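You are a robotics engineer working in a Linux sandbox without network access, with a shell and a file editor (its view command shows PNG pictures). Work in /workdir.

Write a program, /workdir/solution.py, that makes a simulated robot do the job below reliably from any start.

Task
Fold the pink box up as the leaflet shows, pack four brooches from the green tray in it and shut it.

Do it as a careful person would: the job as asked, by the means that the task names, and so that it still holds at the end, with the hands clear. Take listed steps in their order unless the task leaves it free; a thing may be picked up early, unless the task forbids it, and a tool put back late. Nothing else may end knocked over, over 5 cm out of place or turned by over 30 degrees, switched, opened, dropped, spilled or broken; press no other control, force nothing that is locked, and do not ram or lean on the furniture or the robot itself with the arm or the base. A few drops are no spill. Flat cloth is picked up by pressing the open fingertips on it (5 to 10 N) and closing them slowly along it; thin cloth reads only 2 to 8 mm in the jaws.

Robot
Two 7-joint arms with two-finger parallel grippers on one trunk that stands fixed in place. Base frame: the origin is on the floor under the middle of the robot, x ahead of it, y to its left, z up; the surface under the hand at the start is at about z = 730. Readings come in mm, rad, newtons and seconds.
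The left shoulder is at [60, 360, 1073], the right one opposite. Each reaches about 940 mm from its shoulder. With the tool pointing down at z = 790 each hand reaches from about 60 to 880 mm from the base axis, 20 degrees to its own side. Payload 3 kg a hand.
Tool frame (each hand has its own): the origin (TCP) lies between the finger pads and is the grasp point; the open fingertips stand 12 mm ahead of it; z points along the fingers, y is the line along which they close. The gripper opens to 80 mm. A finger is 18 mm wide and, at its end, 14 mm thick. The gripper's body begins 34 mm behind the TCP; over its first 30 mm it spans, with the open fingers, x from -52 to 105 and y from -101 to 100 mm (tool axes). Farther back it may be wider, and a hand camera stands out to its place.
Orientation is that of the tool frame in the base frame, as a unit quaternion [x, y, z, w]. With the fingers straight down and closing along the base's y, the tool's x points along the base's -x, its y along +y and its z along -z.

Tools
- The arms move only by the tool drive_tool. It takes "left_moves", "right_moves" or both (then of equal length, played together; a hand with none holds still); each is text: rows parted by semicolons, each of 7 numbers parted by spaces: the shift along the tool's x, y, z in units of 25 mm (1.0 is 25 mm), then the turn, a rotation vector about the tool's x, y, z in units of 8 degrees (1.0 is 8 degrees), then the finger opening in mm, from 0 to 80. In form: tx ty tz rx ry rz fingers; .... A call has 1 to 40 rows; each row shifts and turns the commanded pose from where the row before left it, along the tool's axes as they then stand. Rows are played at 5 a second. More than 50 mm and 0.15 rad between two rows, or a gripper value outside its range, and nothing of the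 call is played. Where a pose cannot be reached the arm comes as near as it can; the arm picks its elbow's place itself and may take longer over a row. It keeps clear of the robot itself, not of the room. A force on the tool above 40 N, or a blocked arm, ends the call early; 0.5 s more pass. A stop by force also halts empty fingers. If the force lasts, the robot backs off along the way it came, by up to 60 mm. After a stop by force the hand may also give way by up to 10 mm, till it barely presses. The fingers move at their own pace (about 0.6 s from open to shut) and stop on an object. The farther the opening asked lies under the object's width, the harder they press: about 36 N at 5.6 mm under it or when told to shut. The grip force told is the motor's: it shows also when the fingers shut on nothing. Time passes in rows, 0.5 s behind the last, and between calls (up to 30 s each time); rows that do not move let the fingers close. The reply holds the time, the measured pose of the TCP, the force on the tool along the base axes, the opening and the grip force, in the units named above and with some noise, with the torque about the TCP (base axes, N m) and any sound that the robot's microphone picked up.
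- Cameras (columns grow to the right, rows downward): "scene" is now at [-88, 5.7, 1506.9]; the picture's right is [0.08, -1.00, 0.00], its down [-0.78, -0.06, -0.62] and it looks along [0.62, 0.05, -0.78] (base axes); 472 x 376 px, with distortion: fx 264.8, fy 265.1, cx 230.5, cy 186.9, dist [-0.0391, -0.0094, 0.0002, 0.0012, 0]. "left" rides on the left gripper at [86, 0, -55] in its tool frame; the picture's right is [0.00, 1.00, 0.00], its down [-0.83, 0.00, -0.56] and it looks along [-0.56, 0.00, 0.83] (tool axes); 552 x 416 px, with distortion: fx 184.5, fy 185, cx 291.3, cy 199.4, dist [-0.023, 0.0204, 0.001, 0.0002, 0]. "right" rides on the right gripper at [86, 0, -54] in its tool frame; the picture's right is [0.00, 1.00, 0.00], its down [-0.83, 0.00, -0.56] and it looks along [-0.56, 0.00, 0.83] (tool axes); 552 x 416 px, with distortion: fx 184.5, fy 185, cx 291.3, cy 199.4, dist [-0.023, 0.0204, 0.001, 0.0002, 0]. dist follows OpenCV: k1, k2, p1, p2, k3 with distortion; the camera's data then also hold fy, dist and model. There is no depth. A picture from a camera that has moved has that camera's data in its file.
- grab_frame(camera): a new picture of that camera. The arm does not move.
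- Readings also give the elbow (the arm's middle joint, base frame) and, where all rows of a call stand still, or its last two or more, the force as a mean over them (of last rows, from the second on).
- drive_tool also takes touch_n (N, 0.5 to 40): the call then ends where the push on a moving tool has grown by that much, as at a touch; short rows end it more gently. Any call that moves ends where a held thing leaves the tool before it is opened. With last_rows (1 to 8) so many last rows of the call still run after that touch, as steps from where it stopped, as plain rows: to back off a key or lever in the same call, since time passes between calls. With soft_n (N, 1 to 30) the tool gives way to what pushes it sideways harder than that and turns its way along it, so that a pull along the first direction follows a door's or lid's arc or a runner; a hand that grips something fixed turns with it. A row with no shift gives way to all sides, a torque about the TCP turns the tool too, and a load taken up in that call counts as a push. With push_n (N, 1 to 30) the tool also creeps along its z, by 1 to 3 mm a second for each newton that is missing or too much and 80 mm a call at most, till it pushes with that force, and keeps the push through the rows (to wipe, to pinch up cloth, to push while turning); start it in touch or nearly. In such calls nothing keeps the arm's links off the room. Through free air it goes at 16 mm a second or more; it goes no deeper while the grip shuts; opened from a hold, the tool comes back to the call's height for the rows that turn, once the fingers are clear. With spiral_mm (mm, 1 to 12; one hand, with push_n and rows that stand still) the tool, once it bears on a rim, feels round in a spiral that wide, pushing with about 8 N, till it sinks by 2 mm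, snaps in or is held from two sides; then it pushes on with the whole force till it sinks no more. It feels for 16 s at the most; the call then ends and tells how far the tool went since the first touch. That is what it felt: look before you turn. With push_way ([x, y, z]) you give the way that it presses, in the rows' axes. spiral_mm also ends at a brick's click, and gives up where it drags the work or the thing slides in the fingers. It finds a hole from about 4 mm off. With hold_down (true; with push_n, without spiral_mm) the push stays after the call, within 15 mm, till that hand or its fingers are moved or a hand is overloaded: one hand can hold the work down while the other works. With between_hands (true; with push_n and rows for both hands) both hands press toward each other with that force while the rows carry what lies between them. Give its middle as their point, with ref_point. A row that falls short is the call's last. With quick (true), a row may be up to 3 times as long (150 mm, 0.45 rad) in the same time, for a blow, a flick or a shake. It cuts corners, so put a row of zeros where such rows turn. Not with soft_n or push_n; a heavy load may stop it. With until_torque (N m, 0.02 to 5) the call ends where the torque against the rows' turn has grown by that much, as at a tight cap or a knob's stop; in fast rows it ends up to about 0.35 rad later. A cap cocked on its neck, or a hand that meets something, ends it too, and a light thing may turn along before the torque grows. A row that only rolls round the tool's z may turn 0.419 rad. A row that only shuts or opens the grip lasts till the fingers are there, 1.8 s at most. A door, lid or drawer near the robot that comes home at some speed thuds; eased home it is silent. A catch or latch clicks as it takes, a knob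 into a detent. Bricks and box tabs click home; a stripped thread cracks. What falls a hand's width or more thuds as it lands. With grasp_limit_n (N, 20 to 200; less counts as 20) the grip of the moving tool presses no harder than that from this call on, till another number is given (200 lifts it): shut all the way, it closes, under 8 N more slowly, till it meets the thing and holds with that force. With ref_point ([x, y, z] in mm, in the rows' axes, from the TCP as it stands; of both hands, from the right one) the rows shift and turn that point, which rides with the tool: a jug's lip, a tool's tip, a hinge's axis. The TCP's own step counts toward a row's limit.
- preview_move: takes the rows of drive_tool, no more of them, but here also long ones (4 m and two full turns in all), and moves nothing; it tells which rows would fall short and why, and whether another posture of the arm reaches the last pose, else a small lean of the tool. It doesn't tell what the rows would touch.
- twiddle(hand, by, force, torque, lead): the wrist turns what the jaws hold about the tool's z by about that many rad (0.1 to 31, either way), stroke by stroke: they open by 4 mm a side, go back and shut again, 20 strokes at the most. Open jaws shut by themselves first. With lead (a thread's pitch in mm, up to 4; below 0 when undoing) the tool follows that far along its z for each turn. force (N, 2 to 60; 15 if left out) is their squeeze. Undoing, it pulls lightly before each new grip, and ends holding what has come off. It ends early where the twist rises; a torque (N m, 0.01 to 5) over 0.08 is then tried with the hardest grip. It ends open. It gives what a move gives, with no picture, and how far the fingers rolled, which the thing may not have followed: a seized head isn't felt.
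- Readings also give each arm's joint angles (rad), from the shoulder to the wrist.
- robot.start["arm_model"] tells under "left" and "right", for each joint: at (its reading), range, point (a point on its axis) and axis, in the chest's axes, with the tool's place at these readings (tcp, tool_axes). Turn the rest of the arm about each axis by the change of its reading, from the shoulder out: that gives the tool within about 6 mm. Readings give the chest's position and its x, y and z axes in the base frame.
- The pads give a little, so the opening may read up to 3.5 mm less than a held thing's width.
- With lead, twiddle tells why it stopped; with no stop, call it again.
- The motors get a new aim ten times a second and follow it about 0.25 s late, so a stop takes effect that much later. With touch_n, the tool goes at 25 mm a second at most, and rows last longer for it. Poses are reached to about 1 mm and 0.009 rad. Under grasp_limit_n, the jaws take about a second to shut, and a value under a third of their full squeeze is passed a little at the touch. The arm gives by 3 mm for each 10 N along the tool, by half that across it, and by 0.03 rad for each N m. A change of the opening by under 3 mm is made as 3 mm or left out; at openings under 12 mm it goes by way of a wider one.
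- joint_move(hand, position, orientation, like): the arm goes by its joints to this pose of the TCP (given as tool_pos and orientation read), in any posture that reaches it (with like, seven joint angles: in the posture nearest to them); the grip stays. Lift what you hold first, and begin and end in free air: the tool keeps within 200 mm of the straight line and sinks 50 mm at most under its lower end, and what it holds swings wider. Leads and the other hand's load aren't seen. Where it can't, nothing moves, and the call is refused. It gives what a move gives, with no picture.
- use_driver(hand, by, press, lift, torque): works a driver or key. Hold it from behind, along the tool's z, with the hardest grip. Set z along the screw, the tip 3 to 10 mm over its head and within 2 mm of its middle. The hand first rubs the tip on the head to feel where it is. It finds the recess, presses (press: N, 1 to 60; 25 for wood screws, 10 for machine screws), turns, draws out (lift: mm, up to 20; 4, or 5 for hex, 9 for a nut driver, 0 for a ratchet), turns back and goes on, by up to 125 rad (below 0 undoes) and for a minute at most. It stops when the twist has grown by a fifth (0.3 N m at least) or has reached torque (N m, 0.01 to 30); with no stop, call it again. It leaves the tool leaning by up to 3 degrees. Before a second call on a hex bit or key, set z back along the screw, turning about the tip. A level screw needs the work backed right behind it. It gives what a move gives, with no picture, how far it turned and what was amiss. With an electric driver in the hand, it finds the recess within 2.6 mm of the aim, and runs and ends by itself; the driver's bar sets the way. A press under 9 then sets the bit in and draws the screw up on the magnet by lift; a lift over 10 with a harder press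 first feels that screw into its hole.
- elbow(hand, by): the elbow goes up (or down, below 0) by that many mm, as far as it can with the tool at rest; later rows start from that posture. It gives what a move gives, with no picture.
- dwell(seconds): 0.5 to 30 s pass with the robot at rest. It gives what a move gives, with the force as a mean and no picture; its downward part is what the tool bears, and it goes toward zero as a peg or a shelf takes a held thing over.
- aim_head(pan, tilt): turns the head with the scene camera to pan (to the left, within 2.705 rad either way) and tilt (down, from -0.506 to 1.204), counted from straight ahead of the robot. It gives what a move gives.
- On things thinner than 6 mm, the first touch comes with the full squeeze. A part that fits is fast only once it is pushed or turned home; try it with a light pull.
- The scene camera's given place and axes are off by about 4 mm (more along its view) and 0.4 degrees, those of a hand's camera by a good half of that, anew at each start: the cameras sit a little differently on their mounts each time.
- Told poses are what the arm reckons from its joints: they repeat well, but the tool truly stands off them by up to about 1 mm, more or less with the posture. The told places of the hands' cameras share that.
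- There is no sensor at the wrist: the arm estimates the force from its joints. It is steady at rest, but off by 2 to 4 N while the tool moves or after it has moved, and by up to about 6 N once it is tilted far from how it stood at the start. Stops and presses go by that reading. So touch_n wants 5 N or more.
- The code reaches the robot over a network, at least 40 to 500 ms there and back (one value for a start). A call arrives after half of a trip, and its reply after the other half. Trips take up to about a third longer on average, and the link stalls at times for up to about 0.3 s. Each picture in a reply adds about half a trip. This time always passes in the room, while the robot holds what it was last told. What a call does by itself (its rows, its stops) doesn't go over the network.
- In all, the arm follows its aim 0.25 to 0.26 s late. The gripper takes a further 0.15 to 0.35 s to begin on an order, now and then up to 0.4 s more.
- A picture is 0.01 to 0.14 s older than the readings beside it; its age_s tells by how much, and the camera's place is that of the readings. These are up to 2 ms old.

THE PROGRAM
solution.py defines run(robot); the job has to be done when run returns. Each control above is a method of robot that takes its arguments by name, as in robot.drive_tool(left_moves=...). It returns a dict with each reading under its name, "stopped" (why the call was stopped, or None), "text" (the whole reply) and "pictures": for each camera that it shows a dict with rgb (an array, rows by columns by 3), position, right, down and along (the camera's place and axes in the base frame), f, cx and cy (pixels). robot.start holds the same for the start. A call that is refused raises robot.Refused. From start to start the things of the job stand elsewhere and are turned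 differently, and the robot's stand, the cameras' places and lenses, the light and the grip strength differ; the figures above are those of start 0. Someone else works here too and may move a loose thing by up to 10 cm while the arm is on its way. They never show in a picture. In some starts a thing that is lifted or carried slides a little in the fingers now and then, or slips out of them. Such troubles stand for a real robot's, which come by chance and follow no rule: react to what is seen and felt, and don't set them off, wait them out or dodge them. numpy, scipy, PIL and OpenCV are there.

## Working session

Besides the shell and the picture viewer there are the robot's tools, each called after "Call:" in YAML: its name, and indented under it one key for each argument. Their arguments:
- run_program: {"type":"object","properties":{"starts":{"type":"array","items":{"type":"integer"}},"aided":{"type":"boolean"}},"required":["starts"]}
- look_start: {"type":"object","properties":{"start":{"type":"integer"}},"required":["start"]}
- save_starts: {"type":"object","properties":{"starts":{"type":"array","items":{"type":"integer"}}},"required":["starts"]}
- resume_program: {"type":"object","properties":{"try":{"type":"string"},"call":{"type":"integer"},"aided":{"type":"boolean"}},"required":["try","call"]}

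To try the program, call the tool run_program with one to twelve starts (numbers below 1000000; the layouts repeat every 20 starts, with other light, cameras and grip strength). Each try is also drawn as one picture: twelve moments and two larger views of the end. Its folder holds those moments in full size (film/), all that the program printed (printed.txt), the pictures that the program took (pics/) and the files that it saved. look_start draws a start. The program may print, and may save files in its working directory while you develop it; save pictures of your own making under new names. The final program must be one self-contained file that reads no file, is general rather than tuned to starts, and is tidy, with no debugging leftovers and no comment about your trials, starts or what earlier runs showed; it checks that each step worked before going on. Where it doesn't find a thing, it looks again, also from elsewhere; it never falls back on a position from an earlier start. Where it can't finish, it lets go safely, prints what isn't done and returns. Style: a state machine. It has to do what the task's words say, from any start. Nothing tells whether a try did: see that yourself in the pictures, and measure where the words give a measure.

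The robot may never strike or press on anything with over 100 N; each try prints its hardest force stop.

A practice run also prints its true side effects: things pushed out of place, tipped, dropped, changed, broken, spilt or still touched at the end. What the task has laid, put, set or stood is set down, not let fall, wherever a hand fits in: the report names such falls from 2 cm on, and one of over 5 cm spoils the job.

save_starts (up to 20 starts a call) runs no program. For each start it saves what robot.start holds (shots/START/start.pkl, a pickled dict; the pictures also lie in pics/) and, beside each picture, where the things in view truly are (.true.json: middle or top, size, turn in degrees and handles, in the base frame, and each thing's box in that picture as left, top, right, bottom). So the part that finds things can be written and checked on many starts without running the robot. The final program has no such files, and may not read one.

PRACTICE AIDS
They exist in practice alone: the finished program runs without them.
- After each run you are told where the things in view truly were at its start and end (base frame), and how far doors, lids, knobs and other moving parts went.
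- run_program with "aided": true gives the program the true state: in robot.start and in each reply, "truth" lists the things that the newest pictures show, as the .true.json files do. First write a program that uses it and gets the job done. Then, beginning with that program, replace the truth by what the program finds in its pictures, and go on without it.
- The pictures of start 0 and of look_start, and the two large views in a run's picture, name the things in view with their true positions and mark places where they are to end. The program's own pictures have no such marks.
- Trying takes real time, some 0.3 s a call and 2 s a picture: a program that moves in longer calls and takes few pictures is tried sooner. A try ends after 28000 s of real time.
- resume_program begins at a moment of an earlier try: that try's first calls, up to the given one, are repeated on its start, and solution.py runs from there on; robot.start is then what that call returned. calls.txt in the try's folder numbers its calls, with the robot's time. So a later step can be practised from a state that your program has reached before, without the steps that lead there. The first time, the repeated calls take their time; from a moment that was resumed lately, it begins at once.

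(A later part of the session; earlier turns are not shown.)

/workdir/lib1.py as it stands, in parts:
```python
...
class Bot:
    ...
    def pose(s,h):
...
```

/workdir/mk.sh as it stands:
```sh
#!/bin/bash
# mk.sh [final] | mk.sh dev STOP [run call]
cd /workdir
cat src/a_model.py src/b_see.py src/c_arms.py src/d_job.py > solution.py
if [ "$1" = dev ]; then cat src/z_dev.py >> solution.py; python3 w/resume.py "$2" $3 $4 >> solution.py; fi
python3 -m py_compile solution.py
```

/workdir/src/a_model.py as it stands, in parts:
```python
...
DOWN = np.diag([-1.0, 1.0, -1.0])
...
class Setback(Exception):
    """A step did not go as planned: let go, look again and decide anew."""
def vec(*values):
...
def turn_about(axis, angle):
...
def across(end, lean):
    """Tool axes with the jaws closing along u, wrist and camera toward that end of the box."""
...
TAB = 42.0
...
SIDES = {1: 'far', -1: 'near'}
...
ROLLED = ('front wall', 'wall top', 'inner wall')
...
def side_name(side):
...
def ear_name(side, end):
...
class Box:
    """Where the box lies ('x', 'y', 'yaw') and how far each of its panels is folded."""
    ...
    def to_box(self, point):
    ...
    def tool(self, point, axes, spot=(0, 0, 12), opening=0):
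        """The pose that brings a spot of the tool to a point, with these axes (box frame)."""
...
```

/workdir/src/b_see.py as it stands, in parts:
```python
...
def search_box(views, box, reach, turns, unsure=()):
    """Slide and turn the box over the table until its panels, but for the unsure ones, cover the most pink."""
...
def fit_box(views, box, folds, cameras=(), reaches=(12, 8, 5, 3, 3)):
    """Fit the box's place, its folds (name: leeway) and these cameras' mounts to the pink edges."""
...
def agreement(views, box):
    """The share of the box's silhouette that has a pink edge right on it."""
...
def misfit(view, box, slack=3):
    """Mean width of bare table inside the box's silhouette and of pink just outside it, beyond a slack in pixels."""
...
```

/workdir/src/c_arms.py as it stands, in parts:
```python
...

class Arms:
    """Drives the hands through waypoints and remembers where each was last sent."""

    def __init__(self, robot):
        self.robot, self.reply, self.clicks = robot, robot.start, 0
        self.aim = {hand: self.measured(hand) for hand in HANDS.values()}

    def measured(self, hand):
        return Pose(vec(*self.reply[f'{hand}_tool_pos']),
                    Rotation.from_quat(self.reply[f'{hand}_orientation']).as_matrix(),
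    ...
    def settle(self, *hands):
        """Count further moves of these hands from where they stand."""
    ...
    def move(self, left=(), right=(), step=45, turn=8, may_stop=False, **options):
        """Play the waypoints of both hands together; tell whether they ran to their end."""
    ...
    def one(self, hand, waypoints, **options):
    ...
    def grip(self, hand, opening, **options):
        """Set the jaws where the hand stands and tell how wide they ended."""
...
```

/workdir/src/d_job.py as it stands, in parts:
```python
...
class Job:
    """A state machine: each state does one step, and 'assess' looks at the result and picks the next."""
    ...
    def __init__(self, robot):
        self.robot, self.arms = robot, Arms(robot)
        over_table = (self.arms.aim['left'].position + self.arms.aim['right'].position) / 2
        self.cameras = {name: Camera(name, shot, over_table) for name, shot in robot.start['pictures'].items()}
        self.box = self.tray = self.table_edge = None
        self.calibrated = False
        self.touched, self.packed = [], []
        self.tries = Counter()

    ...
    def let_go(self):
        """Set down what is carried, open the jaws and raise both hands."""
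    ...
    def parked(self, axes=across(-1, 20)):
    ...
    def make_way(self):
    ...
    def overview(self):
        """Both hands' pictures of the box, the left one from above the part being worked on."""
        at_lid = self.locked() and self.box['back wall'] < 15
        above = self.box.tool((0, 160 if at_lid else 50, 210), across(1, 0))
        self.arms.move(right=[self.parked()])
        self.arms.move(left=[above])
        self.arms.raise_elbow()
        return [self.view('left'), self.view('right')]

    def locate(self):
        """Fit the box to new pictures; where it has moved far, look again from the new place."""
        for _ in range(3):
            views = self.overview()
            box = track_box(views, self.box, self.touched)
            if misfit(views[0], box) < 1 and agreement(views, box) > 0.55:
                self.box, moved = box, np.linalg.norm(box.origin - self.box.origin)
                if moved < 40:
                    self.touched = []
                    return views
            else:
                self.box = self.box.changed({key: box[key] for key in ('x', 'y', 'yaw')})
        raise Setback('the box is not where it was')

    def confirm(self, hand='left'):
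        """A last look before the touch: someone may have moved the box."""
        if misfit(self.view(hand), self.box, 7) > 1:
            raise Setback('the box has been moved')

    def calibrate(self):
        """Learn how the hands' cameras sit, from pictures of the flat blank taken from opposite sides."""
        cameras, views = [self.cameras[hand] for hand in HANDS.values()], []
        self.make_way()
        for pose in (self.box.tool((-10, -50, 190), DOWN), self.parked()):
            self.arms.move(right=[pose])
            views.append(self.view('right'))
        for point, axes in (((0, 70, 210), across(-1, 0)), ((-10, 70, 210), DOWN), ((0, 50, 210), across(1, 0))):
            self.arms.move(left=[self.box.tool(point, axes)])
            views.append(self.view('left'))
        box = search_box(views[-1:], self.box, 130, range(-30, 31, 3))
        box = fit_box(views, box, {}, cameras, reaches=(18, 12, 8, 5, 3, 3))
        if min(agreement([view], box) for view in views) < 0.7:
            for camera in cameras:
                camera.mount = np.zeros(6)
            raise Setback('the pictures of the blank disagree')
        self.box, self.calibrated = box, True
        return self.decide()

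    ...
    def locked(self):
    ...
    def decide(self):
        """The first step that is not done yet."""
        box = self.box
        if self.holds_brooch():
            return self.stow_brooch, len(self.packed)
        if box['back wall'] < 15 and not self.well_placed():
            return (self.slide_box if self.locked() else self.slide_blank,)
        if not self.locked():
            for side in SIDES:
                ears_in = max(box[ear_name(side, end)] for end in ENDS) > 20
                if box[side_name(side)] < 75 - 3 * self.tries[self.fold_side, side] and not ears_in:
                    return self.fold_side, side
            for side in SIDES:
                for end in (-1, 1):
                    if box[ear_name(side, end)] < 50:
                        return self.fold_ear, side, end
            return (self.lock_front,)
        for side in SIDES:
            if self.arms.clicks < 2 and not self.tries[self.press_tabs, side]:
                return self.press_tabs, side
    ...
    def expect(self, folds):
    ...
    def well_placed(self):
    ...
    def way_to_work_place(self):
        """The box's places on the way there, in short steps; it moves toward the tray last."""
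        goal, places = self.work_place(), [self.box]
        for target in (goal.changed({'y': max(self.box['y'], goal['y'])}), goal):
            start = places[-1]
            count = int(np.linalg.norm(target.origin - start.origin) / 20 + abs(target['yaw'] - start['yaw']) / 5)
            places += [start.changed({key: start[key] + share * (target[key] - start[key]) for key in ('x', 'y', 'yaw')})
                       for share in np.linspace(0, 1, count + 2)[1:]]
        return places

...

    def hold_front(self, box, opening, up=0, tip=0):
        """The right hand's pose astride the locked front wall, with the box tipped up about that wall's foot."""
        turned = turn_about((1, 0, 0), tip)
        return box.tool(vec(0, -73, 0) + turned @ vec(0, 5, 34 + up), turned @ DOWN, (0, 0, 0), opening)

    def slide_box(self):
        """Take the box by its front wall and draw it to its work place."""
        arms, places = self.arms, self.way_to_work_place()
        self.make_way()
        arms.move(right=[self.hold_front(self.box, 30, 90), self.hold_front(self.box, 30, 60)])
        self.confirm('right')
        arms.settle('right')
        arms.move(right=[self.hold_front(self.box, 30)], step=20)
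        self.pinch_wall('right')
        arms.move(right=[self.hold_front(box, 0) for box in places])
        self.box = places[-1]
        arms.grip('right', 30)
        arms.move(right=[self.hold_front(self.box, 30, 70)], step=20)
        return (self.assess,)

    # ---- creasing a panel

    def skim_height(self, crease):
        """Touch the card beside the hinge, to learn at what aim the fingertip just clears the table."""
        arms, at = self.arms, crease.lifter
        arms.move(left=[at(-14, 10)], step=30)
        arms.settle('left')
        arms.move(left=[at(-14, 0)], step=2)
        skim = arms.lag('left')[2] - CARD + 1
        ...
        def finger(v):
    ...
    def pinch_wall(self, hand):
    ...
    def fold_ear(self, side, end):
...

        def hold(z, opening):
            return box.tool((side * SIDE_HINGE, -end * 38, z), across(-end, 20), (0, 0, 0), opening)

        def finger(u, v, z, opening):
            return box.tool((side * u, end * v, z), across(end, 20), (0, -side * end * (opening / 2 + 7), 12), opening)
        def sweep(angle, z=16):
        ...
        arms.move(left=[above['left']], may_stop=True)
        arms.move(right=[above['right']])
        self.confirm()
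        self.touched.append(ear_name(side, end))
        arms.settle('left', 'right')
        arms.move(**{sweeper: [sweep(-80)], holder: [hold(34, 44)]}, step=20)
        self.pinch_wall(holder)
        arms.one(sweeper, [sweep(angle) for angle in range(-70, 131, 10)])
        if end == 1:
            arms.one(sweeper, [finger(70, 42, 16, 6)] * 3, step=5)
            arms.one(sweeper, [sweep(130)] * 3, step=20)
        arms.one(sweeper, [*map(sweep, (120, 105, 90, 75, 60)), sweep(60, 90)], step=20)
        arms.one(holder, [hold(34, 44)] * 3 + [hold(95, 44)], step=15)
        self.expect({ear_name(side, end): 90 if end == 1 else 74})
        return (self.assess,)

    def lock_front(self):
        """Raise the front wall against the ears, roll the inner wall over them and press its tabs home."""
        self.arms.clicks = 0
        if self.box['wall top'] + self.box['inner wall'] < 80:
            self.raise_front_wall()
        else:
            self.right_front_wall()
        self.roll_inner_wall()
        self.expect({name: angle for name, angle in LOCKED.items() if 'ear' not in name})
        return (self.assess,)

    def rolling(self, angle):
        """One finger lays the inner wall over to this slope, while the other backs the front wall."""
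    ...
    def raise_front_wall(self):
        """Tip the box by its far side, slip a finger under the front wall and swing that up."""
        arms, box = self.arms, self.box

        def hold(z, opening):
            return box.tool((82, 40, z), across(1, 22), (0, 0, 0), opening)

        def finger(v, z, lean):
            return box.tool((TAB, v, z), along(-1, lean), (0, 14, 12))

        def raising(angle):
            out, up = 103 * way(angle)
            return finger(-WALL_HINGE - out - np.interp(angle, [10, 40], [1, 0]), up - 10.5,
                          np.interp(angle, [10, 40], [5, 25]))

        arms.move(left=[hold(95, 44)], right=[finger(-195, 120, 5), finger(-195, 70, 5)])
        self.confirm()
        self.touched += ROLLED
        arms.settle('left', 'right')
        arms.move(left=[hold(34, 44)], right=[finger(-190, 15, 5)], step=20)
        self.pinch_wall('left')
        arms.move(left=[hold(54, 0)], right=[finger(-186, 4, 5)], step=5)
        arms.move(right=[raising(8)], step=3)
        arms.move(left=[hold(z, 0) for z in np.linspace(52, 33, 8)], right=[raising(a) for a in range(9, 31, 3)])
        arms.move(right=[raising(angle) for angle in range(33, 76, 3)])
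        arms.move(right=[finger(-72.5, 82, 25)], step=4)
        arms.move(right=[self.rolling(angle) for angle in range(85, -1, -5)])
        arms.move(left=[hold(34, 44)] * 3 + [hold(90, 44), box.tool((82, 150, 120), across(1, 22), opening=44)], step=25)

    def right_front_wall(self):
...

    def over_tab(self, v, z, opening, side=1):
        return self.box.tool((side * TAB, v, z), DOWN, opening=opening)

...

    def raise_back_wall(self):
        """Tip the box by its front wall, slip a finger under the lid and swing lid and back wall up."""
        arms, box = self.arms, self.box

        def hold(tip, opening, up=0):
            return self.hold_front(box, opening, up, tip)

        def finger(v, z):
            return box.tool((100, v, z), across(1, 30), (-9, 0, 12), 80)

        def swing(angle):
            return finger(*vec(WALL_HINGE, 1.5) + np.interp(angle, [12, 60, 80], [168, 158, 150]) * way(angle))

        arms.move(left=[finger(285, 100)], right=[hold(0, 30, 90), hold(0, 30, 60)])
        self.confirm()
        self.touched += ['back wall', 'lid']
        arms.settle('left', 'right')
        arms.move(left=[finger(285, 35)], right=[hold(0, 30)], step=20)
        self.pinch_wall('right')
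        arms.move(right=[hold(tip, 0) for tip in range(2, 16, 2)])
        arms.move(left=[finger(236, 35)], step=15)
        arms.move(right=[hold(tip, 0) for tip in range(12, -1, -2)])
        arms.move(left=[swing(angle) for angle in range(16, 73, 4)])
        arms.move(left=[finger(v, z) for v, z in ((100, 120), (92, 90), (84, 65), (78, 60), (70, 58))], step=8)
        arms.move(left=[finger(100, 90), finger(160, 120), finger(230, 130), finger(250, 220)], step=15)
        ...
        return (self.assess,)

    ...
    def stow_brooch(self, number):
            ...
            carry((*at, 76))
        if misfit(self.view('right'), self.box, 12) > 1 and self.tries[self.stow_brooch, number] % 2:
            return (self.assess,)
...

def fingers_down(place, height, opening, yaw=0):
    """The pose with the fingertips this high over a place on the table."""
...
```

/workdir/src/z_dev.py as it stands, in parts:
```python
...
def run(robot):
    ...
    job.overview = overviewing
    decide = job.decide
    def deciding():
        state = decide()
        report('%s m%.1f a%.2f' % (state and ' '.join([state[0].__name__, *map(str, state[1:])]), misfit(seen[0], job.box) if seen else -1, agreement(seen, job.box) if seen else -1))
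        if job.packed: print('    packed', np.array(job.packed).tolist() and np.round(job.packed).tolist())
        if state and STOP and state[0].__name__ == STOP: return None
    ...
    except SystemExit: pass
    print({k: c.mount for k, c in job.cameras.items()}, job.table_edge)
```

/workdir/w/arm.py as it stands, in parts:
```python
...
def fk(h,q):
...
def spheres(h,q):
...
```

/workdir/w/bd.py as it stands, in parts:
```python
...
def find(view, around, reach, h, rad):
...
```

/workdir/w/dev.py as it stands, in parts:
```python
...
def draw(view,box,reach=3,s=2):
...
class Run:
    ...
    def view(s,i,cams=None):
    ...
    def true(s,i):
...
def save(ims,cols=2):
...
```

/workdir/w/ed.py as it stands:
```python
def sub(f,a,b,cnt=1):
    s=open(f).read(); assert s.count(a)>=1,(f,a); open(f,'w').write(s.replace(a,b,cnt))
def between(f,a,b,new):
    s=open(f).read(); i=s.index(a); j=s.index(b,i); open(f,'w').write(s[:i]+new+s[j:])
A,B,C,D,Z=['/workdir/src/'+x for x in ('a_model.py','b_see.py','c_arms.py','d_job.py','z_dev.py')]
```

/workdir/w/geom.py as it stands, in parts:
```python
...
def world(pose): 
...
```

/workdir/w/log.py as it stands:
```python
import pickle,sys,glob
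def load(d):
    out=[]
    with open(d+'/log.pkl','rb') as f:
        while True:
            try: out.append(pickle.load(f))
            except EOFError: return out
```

```bash
cd /workdir/w; python3 tr.py 060_start13 137 147 lr fw wt iw 2>&1 | cut -c1-170; python3 - <<'EOF'
from dev import *
for s in (0,4,7,13,1):
    R=Run('060_start%d'%s)
    for i,(a,m) in enumerate(R.L):
        if a.get('stopped'): print(s,i+1,a['stopped'][:90])
R=Run('060_start13')
for i in range(138,145):
    a,m=R.L[i]
    if 'right_joint angles' in a: print(i+1,a['right_joint angles'],a['right_elbow'],a['left_elbow'],a['left_joint angles'])
print(R.L[142][0]['text'][:700])
EOF
```

```text
138 l [82.2 36.0 42.4] F[0.9 2.1 1.1] o2.7 r [42.7 -188.8 2.6] F[-0.8 -2.5 0.1] o0.0 | 1 1 0 -0 -0 0 0  
139 l [83.0 35.5 23.6] F[0.7 -0.4 6.9] o2.7 r [42.8 -174.2 36.3] F[-2.4 -2.6 -4.7] o0.0 | 1 0 0 15 12 11 0  
140 l [82.7 35.9 23.0] F[0.1 2.1 5.0] o2.7 r [41.9 -111.2 84.3] F[-0.3 -5.0 -0.6] o0.0 | 1 1 0 58 22 10 0  
141 l [82.6 35.8 23.0] F[1.0 2.0 5.5] o2.7 r [42.5 -84.7 77.1] F[-0.4 -2.9 -0.1] o0.0 | 1 1 0 81 17 6 0  
142 l [82.4 36.0 23.3] F[0.6 2.2 5.0] o2.7 r [42.3 -74.5 73.6] F[-0.1 -5.8 -0.9] o39.4 | 1 1 0 91 27 12 0  
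143 l [82.1 36.7 23.4] F[0.8 0.7 1.2] o22.6 r [42.3 -73.5 74.9] F[-1.1 -4.0 1.1] o39.8 | 1 8 0 90 23 9 0  
144 l [83.0 35.1 189.6] F[1.7 0.8 1.1] o22.6 r [42.6 -73.5 188.9] F[-0.0 -0.3 -4.7] o39.8 | -4 74 4 49 11 1 0  
145 l [82.9 35.0 189.3] F[1.5 1.1 3.0] o22.6 r [-19.5 -198.6 160.6] F[-0.7 -0.1 -0.4] o0.0 | -4 74 4 49 11 1 0  
146 l [0.5 49.7 209.3] F[2.0 -2.7 0.9] o0.0 r [-20.0 -199.0 160.7] F[-1.4 -0.3 -2.9] o0.0 | -4 74 4 49 11 1 0  
147 pic
148 pic
0 17 stopped in row 8 (left hand): the force on the tool passed its limit at 40 N (the readings
0 292 stopped in row 6 (right hand): the force on the tool changed by as much as was asked; the 
4 145 stopped in row 6 (right hand): the force on the tool passed its limit at 46 N (the reading
7 160 stopped in row 3 (right hand): the force on the tool passed its limit at 41 N (the reading
7 326 stopped in row 6 (right hand): the force on the tool changed by as much as was asked; the 
13 157 stopped in row 6 (left hand): the force on the tool passed its limit at 40 N (the readings
1 17 stopped in row 9 (left hand): the force on the tool passed its limit at 40 N (the readings
1 27 stopped in row 8 (left hand): the force on the tool passed its limit at 40 N (the readings
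1 155 stopped in row 6 (right hand): the force on the tool passed its limit at 42 N (the reading
139 [0.365, 0.806, 0.426, 1.868, -0.101, 0.339, 0.646] [310.0, -228.1, 1238.0] [271.0, 437.0, 1310.0] [-0.52, 0.524, 0.475, 2.388, 0.501, 0.333, -2.063]
140 [0.363, 0.815, 0.522, 1.78, -0.047, 0.353, 0.644] [306.1, -222.9, 1238.0] [271.1, 433.9, 1311.1] [-0.503, 0.52, 0.464, 2.393, 0.49, 0.316, -2.053]
141 [0.429, 0.867, 0.492, 1.695, -0.056, 0.37, 0.675] [306.0, -205.0, 1222.0] [271.1, 434.9, 1309.9] [-0.508, 0.522, 0.468, 2.393, 0.494, 0.316, -2.056]
142 [0.473, 0.885, 0.464, 1.648, -0.065, 0.394, 0.702] [303.0, -195.1, 1216.0] [271.2, 435.9, 1310.2] [-0.515, 0.522, 0.473, 2.393, 0.497, 0.318, -2.063]
143 [0.471, 0.885, 0.466, 1.648, -0.065, 0.394, 0.7] [302.1, -195.2, 1216.1] [270.9, 436.9, 1310.1] [-0.518, 0.522, 0.473, 2.393, 0.499, 0.319, -2.065]
144 [0.428, 0.675, 0.52, 1.679, -0.01, 0.565, 0.724] [274.0, -217.8, 1275.0] [154.1, 373.0, 1385.1] [-0.632, 0.047, 0.581, 2.433, 0.543, 0.733, -1.958]
145 [-0.126, 0.557, 0.925, 2.171, -0.36, 0.433, -0.665] [275.9, -321.0, 1315.0] [155.2, 372.9, 1385.2] [-0.632, 0.049, 0.579, 2.431, 0.543, 0.733, -1.958]
t: 283.8
left_tool_pos: [541.5, 344.8, 764.5]
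left_orientation: [0.665, 0.723, -0.129, 0.139]
left_contact_force: [0.7, 0.8, 1.2]
left_mean force: [0.71, 1.2, 1.17]
left_moment: [-0.01, -0.12, 0.02]
left_opening: 22.6
left_grip_force: 0.0
left_joint angles: [-0.518, 0.522, 0.473, 2.393, 0.499, 0.319, -2.065]
left_elbow: [270.9, 436.9, 1310.1]
right_tool_pos: [511.7, 222.2, 815.8]
right_orientation: [-0.043, 0.977, 0.21, -0.005]
right_contact_force: [-0.8, -4.1, 1.1]
right_mean force: [-0.48, -4.44, 0.57]
right_moment: [0.52, 0.12, -0.1]
right_opening: 39.8
right_grip_force: 0.7
right_joint angles: [0.471, 0.885, 0.466, 1.648, -0.065, 0.394, 0.7]
right_elbow: [302.1, -195.2, 1216.1]
left join
```

```bash
cd /workdir/w; python3 - <<'EOF'
from dev import *
R=Run('060_start13')
t=R.L[141][0]['text']; print(t[t.find('right_elbow'):][:900]); print(t[:200])
R=Run('060_start3')
for i in range(0,4):
    t=R.L[i][0]['text']; print(i+1, R.L[i][1]['call'], t[t.find('head pan'):][:400], R.L[i][0].get('right_tool_pos'))
EOF
cat arm.py; cd ..; python3 w/arm.py runs/060_start13 22 | tail -12
```

```text
right_elbow: [303.0, -195.1, 1216.0]
right hand out of reach, approached as far as the arm can: row 9 (row 9: the arm would meet the other arm; short by 4.0 mm and 0.0 rad)
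right joints allow a turn about the tool's z of: [1.92, -4.887]
chest position: [0.1, -0.3, 1073.0]
chest axes: [[1.0, 0.0, 0.0001], [0.0, 1.0, 0.0001], [-0.0001, -0.0001, 1.0]]
head pan, tilt: [0.164, 0.85]
t: 281.2
left_tool_pos: [541.8, 344.1, 764.4]
left_orientation: [0.665, 0.722, -0.128, 0.138]
left_contact_force: [0.4, 2.2, 5.0]
left_moment: [0.01, -0.06, 0.04]
left_opening: 2.7
left_grip_force: 31
1 grab_frame n None
2 drive_tool head pan, tilt: [0.065, 0.819] [643.3, -239.9, 973.6]
3 drive_tool head pan, tilt: [0.065, 0.819] [637.0, 199.6, 933.4]
4 drive_tool head pan, tilt: [0.065, 0.819] [637.0, 199.4, 933.5]
import numpy as np,pickle,sys
sys.path.insert(0,'/workdir/w')
from scipy.spatial.transform import Rotation as Rot
from scipy.spatial import cKDTree
import geom
M=pickle.load(open('/workdir/shots/17/start.pkl','rb'))['arm_model']
CH=np.array([0,0,1073.1])
def fk(h,q):
    m=M[h]; P=np.array(m['point'],float); A=np.array(m['axis'],float); A/=np.linalg.norm(A,axis=1)[:,None]
    t=np.array(m['tcp'],float); T=np.array(m['tool_axes'],float).T
    for i in range(7):
        R=Rot.from_rotvec(A[i]*(q[i]-m['at'][i])).as_matrix()
        P[i+1:]=(P[i+1:]-P[i])@R.T+P[i]; A[i+1:]=A[i+1:]@R.T; t=R@(t-P[i])+P[i]; T=R@T
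    return P+CH,A,t+CH,T
def spheres(h,q):
    P,A,t,T=fk(h,q); s=1 if h=='right' else -1
    out=[]
    def cap(n,a,b,r):
        for k in np.linspace(0,1,max(2,int(np.linalg.norm(b-a)/15))): out.append((n,a+(b-a)*k,r))
    W=P[4]; ax5=A[4]*(1 if h=='right' else -1); y=A[5]*s
    cap('upper',P[1],P[2],62); cap('elbow',P[3]-60*A[3],P[3]+60*A[3],58)
    cap('fore',W-384*ax5,W-220*ax5,58)
    cap('beam',W-220*ax5+45*y,W-130*ax5+85*y,30);cap('beam',W-130*ax5+85*y,W+90*y,30)
    cap('house',W+20*y,W+82*y,48); cap('l6',W,W,50)
    z=T[:,2]; F=t-207*z
    cap('l6',W,F,46); cap('l7',F-35*z,F+70*z,46)
    return out,(t,T)
def clear(ql,qr,ol=0,orr=0):
    L,pl=spheres('left',ql); R,pr=spheres('right',qr)
    def arr(S,p,o):
        W=geom.world((*p,o)); W.pop('wrist')
        n=[s[0] for s in S]; c=[s[1] for s in S]; r=[s[2] for s in S]
        for k,P in W.items():
            P=P[::5]; n+=[k]*len(P); c+=list(P); r+=[0]*len(P)
        return n,np.array(c),np.array(r)
    a,b=arr(L,pl,ol),arr(R,pr,orr)
    from scipy.spatial.distance import cdist
    D=cdist(a[1],b[1])-a[2][:,None]-b[2][None]
    i,j=np.unravel_index(D.argmin(),D.shape)
    return round(float(D[i,j])),a[0][i],b[0][j]
if __name__=='__main__':
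    from log import load
    lim=float(sys.argv[2]) if len(sys.argv)>2 else 30
    for i,(r,c) in enumerate(load(sys.argv[1])):
        if "left_opening" not in r: continue
        g=clear(r['left_joint angles'],r['right_joint angles'],r['left_opening'],r['right_opening'])
        if g[0]<lim or r['stopped']: print(i,r['t'],g,np.round(r['left_tool_pos']),np.round(r['right_tool_pos']),(r['stopped'] or '')[:60])
69 130.2 (20, 'body', 'body') [339. 310. 782.] [495. 251. 748.] 
85 169.8 (17, 'block', 'block') [545. 337. 764.] [553. 252. 757.] 
97 194.7 (18, 'block', 'block') [547. 345. 757.] [548. 261. 765.] 
98 196.8 (16, 'block', 'block') [541. 345. 757.] [548. 261. 765.] 
99 198.6 (17, 'block', 'block') [548. 346. 758.] [548. 261. 764.] 
111 221.6 (17, 'block', 'block') [380. 328. 764.] [382. 243. 757.] 
123 245.6 (16, 'block', 'block') [376. 335. 758.] [385. 252. 764.] 
124 247.1 (16, 'block', 'block') [382. 336. 758.] [386. 252. 764.] 
125 248.9 (16, 'block', 'block') [375. 336. 758.] [385. 252. 764.] 
141 281.2 (18, 'house', 'body') [542. 344. 764.] [512. 221. 815.] 
142 283.8 (19, 'house', 'body') [542. 345. 764.] [512. 222. 816.] 
156 315.9 (274, 'block', 'block') [454. 541. 748.] [452. 206. 745.] stopped in row 6 (left hand): the force on the tool passed i
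```

```bash
cd /workdir/w; cat > gap.py <<'EOF'
from dev import *
import arm, geom
from scipy.spatial.distance import cdist
def ik(h,q,pose):
    q=np.array(q,float)
    for _ in range(30):
        P,A,t,T=arm.fk(h,q)
        e=np.r_[pose.position-t,200*Rotation.from_matrix(pose.axes@T.T).as_rotvec()]
        J=np.vstack([np.cross(A,t-P).T,200*A.T])
        q+=0.7*np.linalg.pinv(J)@e
    return q
def gap(ql,ol,pose):
    L,pl=arm.spheres('left',ql)
    n=[s[0] for s in L]; c=[s[1] for s in L]; r=[s[2] for s in L]
    W=geom.world((*pl,ol)); W.pop('wrist')
    for k,P in W.items(): P=P[::5]; n+=[k]*len(P); c+=list(P); r+=[0]*len(P)
    W=geom.world(tuple(pose)); W.pop('wrist'); Q=np.vstack([P[::3] for P in W.values()])
    D=cdist(np.array(c),Q)-np.array(r)[:,None]; i=D.min(1).argmin()
    return round(D.min()),n[i]
if __name__=='__main__':
  for r in ('060_start13','060_start1','060_start0','060_start4','060_start7','060_start10','060_start16'):
    R=Run(r); J=Job.__new__(Job)
    for i,(a,m) in enumerate(R.L):
        if 'left_opening' in a and m['box']:
            B=Box(m['box']); p=B.to_box(vec(*a['right_tool_pos']))
            if abs(p[0]-42)<4 and abs(p[1]+90)<5 and 80<p[2]<95 and a['left_opening']<5: break
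    J.box=B; q=a['left_joint angles']; s='%s y%.0f elbow %s'%(r,B['y'],np.round(a['left_elbow']))
    for v,lean,out in ((40,22,0),(40,30,0),(44,28,0),(40,22,8),(44,28,8)):
        q2=ik('left',q,B.tool((82,v,34),turn_about((0,1,0),out)@across(1,lean),(0,0,0)))
        s+=' '+str(min(gap(q2,3,J.rolling(an)) for an in range(85,-1,-10)))+'%.2f'%q2[5]
    print(s)
EOF
python3 gap.py; python3 - <<'EOF'
import pickle
M=pickle.load(open('/workdir/shots/17/start.pkl','rb'))['arm_model']
print(M['left']['range'])
EOF
```

```text
060_start13 y297 elbow [ 271.  435. 1310.] (15, 'block')0.32 (23, 'block')0.38 (24, 'block')0.37 (23, 'block')0.51 (29, 'block')0.55
060_start1 y258 elbow [ 279.  386. 1314.] (15, 'block')0.37 (23, 'block')0.46 (24, 'block')0.44 (20, 'house')0.55 (29, 'block')0.60
060_start0 y204 elbow [ 278.  323. 1313.] (15, 'block')0.41 (23, 'block')0.50 (24, 'block')0.48 (19, 'house')0.58 (29, 'block')0.63
060_start4 y172 elbow [ 289.  353. 1305.] (15, 'block')0.31 (23, 'block')0.36 (24, 'block')0.35 (23, 'block')0.50 (29, 'block')0.53
060_start7 y162 elbow [ 290.  360. 1304.] (15, 'block')0.26 (23, 'block')0.29 (24, 'block')0.28 (23, 'block')0.46 (29, 'block')0.48
060_start10 y215 elbow [ 318.  349. 1273.] (15, 'block')0.53 (23, 'block')0.59 (24, 'block')0.58 (23, 'block')0.72 (29, 'block')0.75
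060_start16 y251 elbow [ 278.  435. 1304.] (15, 'block')0.27 (23, 'block')0.32 (24, 'block')0.31 (23, 'block')0.47 (29, 'block')0.50
[[-2.86234, 2.86234], [-1.72788, 1.72788], [-2.86234, 2.86234], [0.10472, 3.03687], [-2.86234, 2.86234], [-0.57596, 3.12414], [-3.64774, 2.07694]]
```

```bash
cd /workdir/w; python3 - <<'EOF'
from dev import *
for s,ns in ((0,(16,17)),(1,(16,17,26,27)),(4,(16,17)),(16,(16,17))):
    R=Run('060_start%d'%s)
    for n in ns:
        a,m=R.L[n-1]
        print(s,n,a['t'],a['left_tool_pos'],a['left_contact_force'],a['right_tool_pos'],a['right_contact_force'],np.round(a['left_joint angles'],2).tolist(),(a['stopped'] or '')[55:260])
EOF
```

```text
0 16 33.5 [458.5, 439.1, 747.8] [0.5, -3.2, 12.7] [489.7, 107.3, 747.7] [-2.2, -3.9, 9.4] [-0.03, 0.44, -0.2, 2.48, 1.11, 0.57, -2.75] 
0 17 35.9 [453.0, 400.7, 748.0] [2.5, -1.2, 12.9] [452.4, 68.1, 747.6] [-1.0, 0.9, 0.0] [0.02, 0.42, -0.16, 2.52, 1.1, 0.55, -2.74] sed its limit at 40 N (the readings are from after the stop); the commanded pose is now the measured one
1 16 30.7 [564.2, 493.9, 747.5] [-5.1, -2.8, 15.9] [498.0, 167.2, 748.1] [-0.5, -1.0, 6.9] [-0.22, 0.64, -0.12, 2.07, 0.64, 0.78, -2.63] 
1 17 33.0 [470.9, 498.3, 748.1] [1.6, -1.0, 1.8] [460.6, 164.4, 748.6] [-0.1, -0.2, 0.5] [-0.3, 0.48, -0.09, 2.38, 0.8, 0.61, -2.72] sed its limit at 40 N (the readings are from after the stop); the commanded pose is now the measured one
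1 26 43.1 [497.2, 497.3, 747.8] [-0.1, -1.6, 12.5] [464.4, 166.4, 748.1] [1.4, -1.8, 6.8] [-0.3, 0.52, -0.07, 2.31, 0.72, 0.64, -2.68] 
1 27 45.4 [451.7, 456.2, 747.9] [-1.7, -2.5, 3.7] [450.5, 124.1, 748.2] [-0.3, -0.2, -0.3] [-0.31, 0.43, 0.01, 2.49, 0.88, 0.52, -2.71] sed its limit at 40 N (the readings are from after the stop); the commanded pose is now the measured one
4 16 31.0 [540.2, 358.8, 747.7] [-2.5, -3.6, 11.9] [470.1, 33.8, 747.6] [0.1, -1.3, 7.1] [-0.03, 0.54, -0.03, 2.27, 0.8, 0.6, -2.57] 
4 17 33.0 [451.7, 356.8, 747.8] [0.0, 3.0, 8.0] [452.0, 22.5, 748.0] [1.1, -0.4, 3.5] [-0.11, 0.41, 0.08, 2.55, 1.12, 0.43, -2.69] 
16 16 30.6 [554.8, 387.7, 747.7] [0.8, 0.7, 7.5] [564.2, 53.8, 746.4] [-3.6, -3.9, 3.4] [-0.16, 0.55, 0.06, 2.26, 0.84, 0.53, -2.43] 
16 17 33.0 [452.3, 433.9, 747.5] [2.5, -0.6, 6.9] [452.0, 100.5, 746.2] [-1.6, -6.1, 3.4] [-0.31, 0.42, 0.07, 2.52, 0.92, 0.48, -2.69] 
```

```bash
cd /workdir/w; sed -n 1,5p ../runs/060_start7/printed.txt | cut -c1-120; python3 - <<'EOF'
from dev import *
R=Run('060_start7')
print([ (i,R.L[i][1]['call']) for i in range(28)][-16:])
for G in (R.grabs[1:6],R.grabs[7:12]):
    cams={}
    V=[R.view(i,cams) for i in G]
    print(G,[v.camera.name for v in V],[R.true(i).origin[:2] for i in G])
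    for c in cams.values(): c.mount=np.zeros(6)
    box=search_box(V[-1:],R.box(G[0]),130,range(-30,31,3))
    box=fit_box(V,box,{},[cams['left'],cams['right']],reaches=(18,12,8,5,3,3))
    print([round(agreement([v],box),2) for v in V],box.origin,box['yaw'],{k:c.mount for k,c in cams.items()})
    if G[0]<5: save([draw(v,box,s=1) for v in V],3)
EOF
```

```text
calibrate: the pictures of the blank disagree
[27 t60] slide_blank m-1.0 a-1.00 true 579 69 y-2 err 0.1 -1.1 0.3 |
[37 t78] slide_blank m0.0 a0.92 true 477 155 y-1 err -0.1 -2.7 0.3 |
[47 t92] fold_side 1 m0.0 a0.91 true 459 162 y-1 err -0.3 -2.4 0.6 |
[71 t144] fold_side -1 m0.0 a0.84 true 458 163 y1 err -0.7 -2.4 0.1 | fs 82/82 fbe -18/-20 ffe -21/-20
[(12, 'drive_tool'), (13, 'drive_tool'), (14, 'aim_head'), (15, 'grab_frame'), (16, 'drive_tool'), (17, 'drive_tool'), (18, 'grab_frame'), (19, 'drive_tool'), (20, 'grab_frame'), (21, 'drive_tool'), (22, 'grab_frame'), (23, 'drive_tool'), (24, 'grab_frame'), (25, 'drive_tool'), (26, 'grab_frame'), (27, 'drive_tool')]
[3, 5, 7, 9, 11] ['right', 'right', 'left', 'left', 'left'] [array([579.,  69.]), array([579.,  69.]), array([579.,  69.]), array([579.,  69.]), array([579.,  69.])]
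[np.float64(0.99), np.float64(0.69), np.float64(1.0), np.float64(0.97), np.float64(0.95)] [579.3  68.2 730. ] -1.7548296560763748 {'right': array([ 0.9,  1.2, -0.6, -0.2,  0. ,  0.5]), 'left': array([3.6, 0.9, 3.8, 0.2, 0.2, 0.6])}
[18, 20, 22, 24, 26] ['right', 'right', 'left', 'left', 'left'] [array([579.,  69.]), array([579.,  69.]), array([579.,  69.]), array([579.,  69.]), array([579.,  69.])]
[np.float64(0.99), np.float64(0.92), np.float64(0.99), np.float64(0.97), np.float64(0.95)] [579.1  67.9 730. ] -1.717514012719522 {'right': array([-0. ,  2.3, -0.3, -0.3, -0.1,  0.5]), 'left': array([3.9, 0.8, 3.8, 0.2, 0.2, 0.6])}
```

View /workdir/w/o.png

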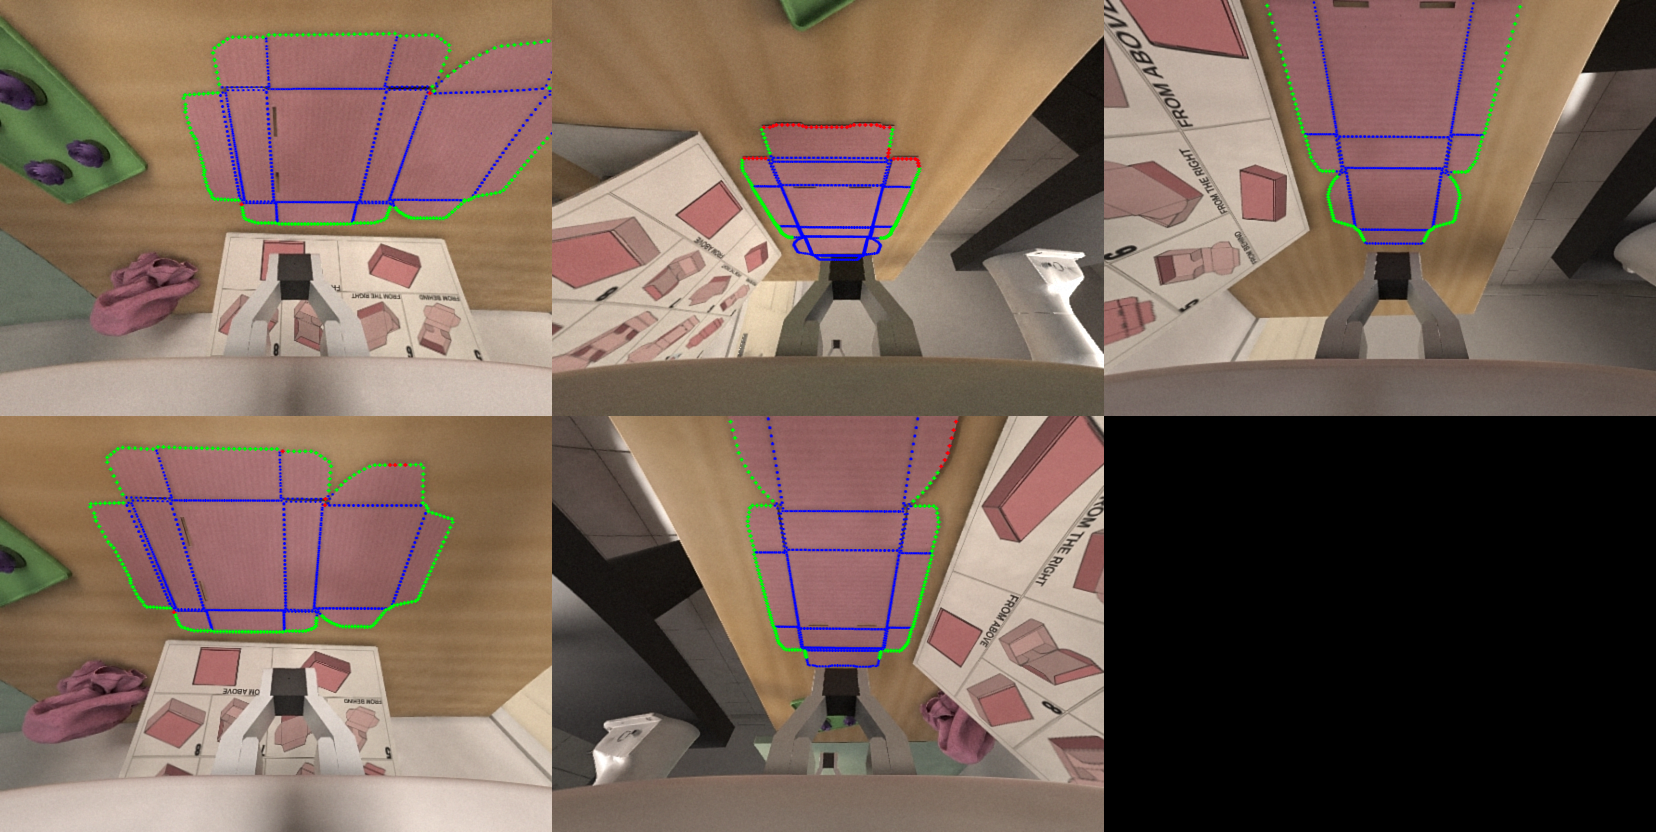

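```bash
cd /workdir/w; python3 - <<'EOF'
from ed import *
# looks
sub(C,'''class Arms:
''','''def within_reach(side, pose):
    """The pose, drawn toward that hand's shoulder as far as need be."""
    out = vec(*pose.position[:2] - (60, 360 * side), 0)
    return pose._replace(position=pose.position - out * max(0, 1 - 750 / np.linalg.norm(out)))


class Arms:
''')
sub(D,"self.arms.move(left=[above])\n","self.arms.move(left=[above] * 2)\n")
sub(D,"""        for pose in (self.box.tool((-10, -50, 190), DOWN), self.parked()):
            self.arms.move(right=[pose])
""","""        for pose in (self.box.tool((-10, -50, 190), DOWN), self.parked()):
            self.arms.move(right=[within_reach(-1, pose)] * 3)
""")
sub(D,"self.arms.move(left=[self.box.tool(point, axes)])","self.arms.move(left=[self.box.tool(point, axes)] * 3)")
sub(D,"for view in views) < 0.7:","for view in views) < 0.65:")
between(D,"    def confirm(self","    def calibrate",'''    def seems_moved(self, hand, slack):
        """A last look before the touch, for someone may have moved the box; a place just checked again stands."""
        doubted, self.doubted = self.doubted, None
        if doubted is None or np.linalg.norm(doubted - self.box.origin) > 5:
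            if misfit(self.view(hand), self.box, slack) > 1:
                self.doubted = self.box.origin
        return self.doubted is not None

    def confirm(self, hand='left'):
        if self.seems_moved(hand, 7):
            raise Setback('the box seems to have been moved')

''')
sub(D,"self.box = self.tray = self.table_edge = None","self.box = self.tray = self.table_edge = self.doubted = None")
sub(D,"if misfit(self.view('right'), self.box, 12) > 1 and self.tries[self.stow_brooch, number] % 2:","if self.seems_moved('right', 12):")
# deciding
sub(D,"""        if box['back wall'] < 15 and not self.well_placed():
            return (self.slide_box if self.locked() else self.slide_blank,)
""","""        if self.locked() and self.arms.clicks < 2 and self.tries[self.press_tabs,] < 3:
            return (self.press_tabs,)
        if box['back wall'] < 15 and not self.well_placed():
            return (self.slide_box if box[side_name(1)] > 60 else self.slide_blank,)
""")
sub(D,"""        for side in SIDES:
            if self.arms.clicks < 2 and not self.tries[self.press_tabs, side]:
                return self.press_tabs, side
""","")
sub(D,"count = int(np.linalg.norm(target.origin - start.origin) / 20 + abs(target['yaw'] - start['yaw']) / 5)","count = int(np.linalg.norm(target.origin - start.origin) / 12 + abs(target['yaw'] - start['yaw']) / 3)")
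between(D,"    def hold_front(self","    # ---- creasing",'''    def slide_box(self):
        """Take the box by its locked front wall, or else by its far side, and draw it to its work place."""
        arms, places = self.arms, self.way_to_work_place()
        hand, hold, opening = ('right', hold_front, 30) if self.locked() else ('left', hold_side, 44)
        if self.locked():
            self.make_way()
        arms.one(hand, [hold(self.box, opening, 90), hold(self.box, opening, 60)])
        self.confirm(hand)
        arms.settle(hand)
        arms.one(hand, [hold(self.box, opening)], step=20)
        self.pinch_wall(hand)
        arms.one(hand, [hold(box, 0) for box in places])
        self.box = places[-1]
        arms.grip(hand, opening)
        arms.one(hand, [hold(self.box, opening, 70)], step=20)
        return (self.assess,)

''')
sub(D,"return self.hold_front(box, opening, up, tip)","return hold_front(box, opening, up, tip)")
sub(D,'''def fingers_down(''','''def hold_front(box, opening, up=0, tip=0):
    """The right hand's pose astride the locked front wall, with the box tipped up about that wall's foot."""
    turned = turn_about((1, 0, 0), tip)
    return box.tool(vec(0, -73, 0) + turned @ vec(0, 5, 34 + up), turned @ DOWN, (0, 0, 0), opening)


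def hold_side(box, opening, up=0):
    """The left hand's pose astride the far side wall, leaning away from the other hand."""
    return box.tool((85, 42, 34 + up), turn_about((0, 1, 0), 6) @ across(1, 28), (0, 0, 0), opening)


def fingers_down(''')
# ears
sub(D,"""        if end == 1:
            arms.one(sweeper, [finger(70, 42, 16, 6)] * 3, step=5)
            arms.one(sweeper, [sweep(130)] * 3, step=20)
""","""        gap, rest = (6, 90) if end == 1 else (15, 82)  # the front ears are to bear on the front wall
        arms.one(sweeper, [finger(76 - gap, 42, 16, gap)] * 3, step=5)
        arms.one(sweeper, [sweep(130)] * 3, step=20)
""")
sub(D,"self.expect({ear_name(side, end): 90 if end == 1 else 74})","self.expect({ear_name(side, end): rest})")
# front wall
s=open(D).read()
h='''        def hold(z, opening):
            return box.tool((82, 40, z), across(1, 22), (0, 0, 0), opening)

'''
assert s.count(h)==2; s=s.replace(h,'')
s=s.replace("left=[hold(95, 44)]","left=[hold_side(box, 44, 60)]").replace("arms.move(left=[hold(34, 44)], right","arms.move(left=[hold_side(box, 44)], right")
s=s.replace("left=[hold(54, 0)]","left=[hold_side(box, 0, 20)]")
s=s.replace("arms.move(left=[hold(z, 0) for z in np.linspace(52, 33, 8)], right=[raising(a) for a in range(9, 31, 3)])","arms.move(left=[hold_side(box, 0, up) for up in np.linspace(18, -1, 8)],\n                  right=[raising(angle) for angle in range(9, 31, 3)])")
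r="        arms.move(left=[hold(34, 44)] * 3 + [hold(90, 44), box.tool((82, 150, 120), across(1, 22), opening=44)], step=25)\n"
assert s.count(r)==2; s=s.replace(r,'')
s=s.replace("""        self.roll_inner_wall()
        self.expect(""","""        box = self.box
        self.arms.move(left=[hold_side(box, 44)] * 3
                       + [hold_side(box, 44, 56), box.tool((82, 150, 120), across(1, 22), opening=44)], step=25)
        self.roll_inner_wall()
        self.expect(""")
open(D,'w').write(s)
between(D,"    def over_tab(","    def raise_back_wall",'''    def over_tab(self, v, z, opening):
        return self.box.tool((TAB, v, z), DOWN, opening=opening)

    def roll_inner_wall(self):
        """Swing the inner wall down and squeeze it against the front wall; its tabs slide over the base."""
        arms, jaws = self.arms, self.over_tab
        for first in (-5, -35):
            arc = [self.rolling(angle) for angle in range(first, first - 30, -5)]
            if not arms.move(right=arc, may_stop=True):
                arms.move(right=arc[-1:], step=5)
        for z in (15, 10, 8, 8, 8):
            arms.move(right=[jaws(-68, z, 0)] * 4, step=3, may_stop=True)
            if 7 < arms.opening('right') < 10.7:
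                return self.seat_tabs(z)
            arms.move(right=[jaws(-62, z, 22)] * 4 + [jaws(-62, min(z, 10), 22)], step=3, may_stop=True)
        arms.grip('right', 70, may_stop=True)
        raise Setback('the inner wall did not come upright')

    def seat_tabs(self, start):
        """Bear on the wall's top with the palm, and squeeze the tabs over their slots until both click in."""
        arms, jaws = self.arms, self.over_tab
        arms.move(right=[jaws(-67.5, start, 12.5)] * 3, may_stop=True)
        for z in (8, 6, 4, 2, 1, 0, -1):
            if z < 4 and arms.clicks < 2:
                arms.grip('right', 0, may_stop=True)
                arms.grip('right', 12.5, may_stop=True)
            if arms.clicks >= 2:
                break
            arms.move(right=[jaws(-67.5, z, 12.5)], step=2, may_stop=True)
        arms.move(right=[jaws(-67, 8, 12.5)] + [jaws(-67, 8, 40)] * 3 + [jaws(-67, 75, 40)], step=15)

    def press_tabs(self):
        """The tabs have not clicked: press the wall's top with the fingertips, or squeeze it anew, by turns."""
        arms, jaws = self.arms, self.over_tab
        opening = 0 if self.tries[self.press_tabs,] % 2 else 44
        self.make_way()
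        arms.move(right=[jaws(-66, 110, opening), jaws(-66, 75, opening)])
        self.confirm('right')
        self.touched += ROLLED
        arms.settle('right')
        if opening:
            arms.move(right=[jaws(-60, 60, opening), jaws(-60, 12, opening), jaws(-68, 12, 0)], step=10)
            self.pinch_wall('right')
            self.seat_tabs(12)
        else:
            arms.move(right=[jaws(-66, 58, 0)], step=20)
            for z in (42, 38):
                if arms.clicks < 2:
                    arms.move(right=[jaws(-66, z, 0)], step=2, may_stop=True)
            arms.move(right=[jaws(-66, z, 0) for z in (58, 110)], step=15)
        return (self.assess,)

''')
# dev output to file
sub(Z,"        print(s)\n","        print(s, file=open('dev.txt', 'a'))\n")
sub(Z,"print('    packed', np.array(job.packed).tolist() and np.round(job.packed).tolist())","print('    packed', np.round(job.packed).tolist(), file=open('dev.txt', 'a'))")
sub(Z,"    print({k: c.mount for k, c in job.cameras.items()}, job.table_edge)","    print({k: c.mount for k, c in job.cameras.items()}, job.table_edge, file=open('dev.txt', 'a'))\n    print(' '.join('%s%s*%d' % (k[0].__name__, ''.join(map(str, k[1:])), n) for k, n in job.tries.items() if n > 1))")
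sub(Z,"    decide = job.decide\n","    decide = job.decide; let_go = job.let_go\n    job.let_go = lambda: (print('[%d] let_go' % r.n, file=open('dev.txt', 'a')), print('  at call', r.n), let_go())\n")
EOF
cd ..; ./mk.sh dev ''; timeout 500 python3 w/fake.py 5 2>&1 | tail -5; rm -f dev.txt w/dev.txt; ./mk.sh dev slide_box 060_start1 117; sed -n 116,120p runs/060_start1/calls.txt
```

```text
The box is folded, packed and shut.
press_tabs*3
116 206.4 s grab_frame
117 206.6 s grab_frame
118 209.7 s drive_tool
119 211.3 s drive_tool
120 211.4 s grab_frame
```

```bash
cd /workdir; ./mk.sh dev ''
```

```text
(no output)
```

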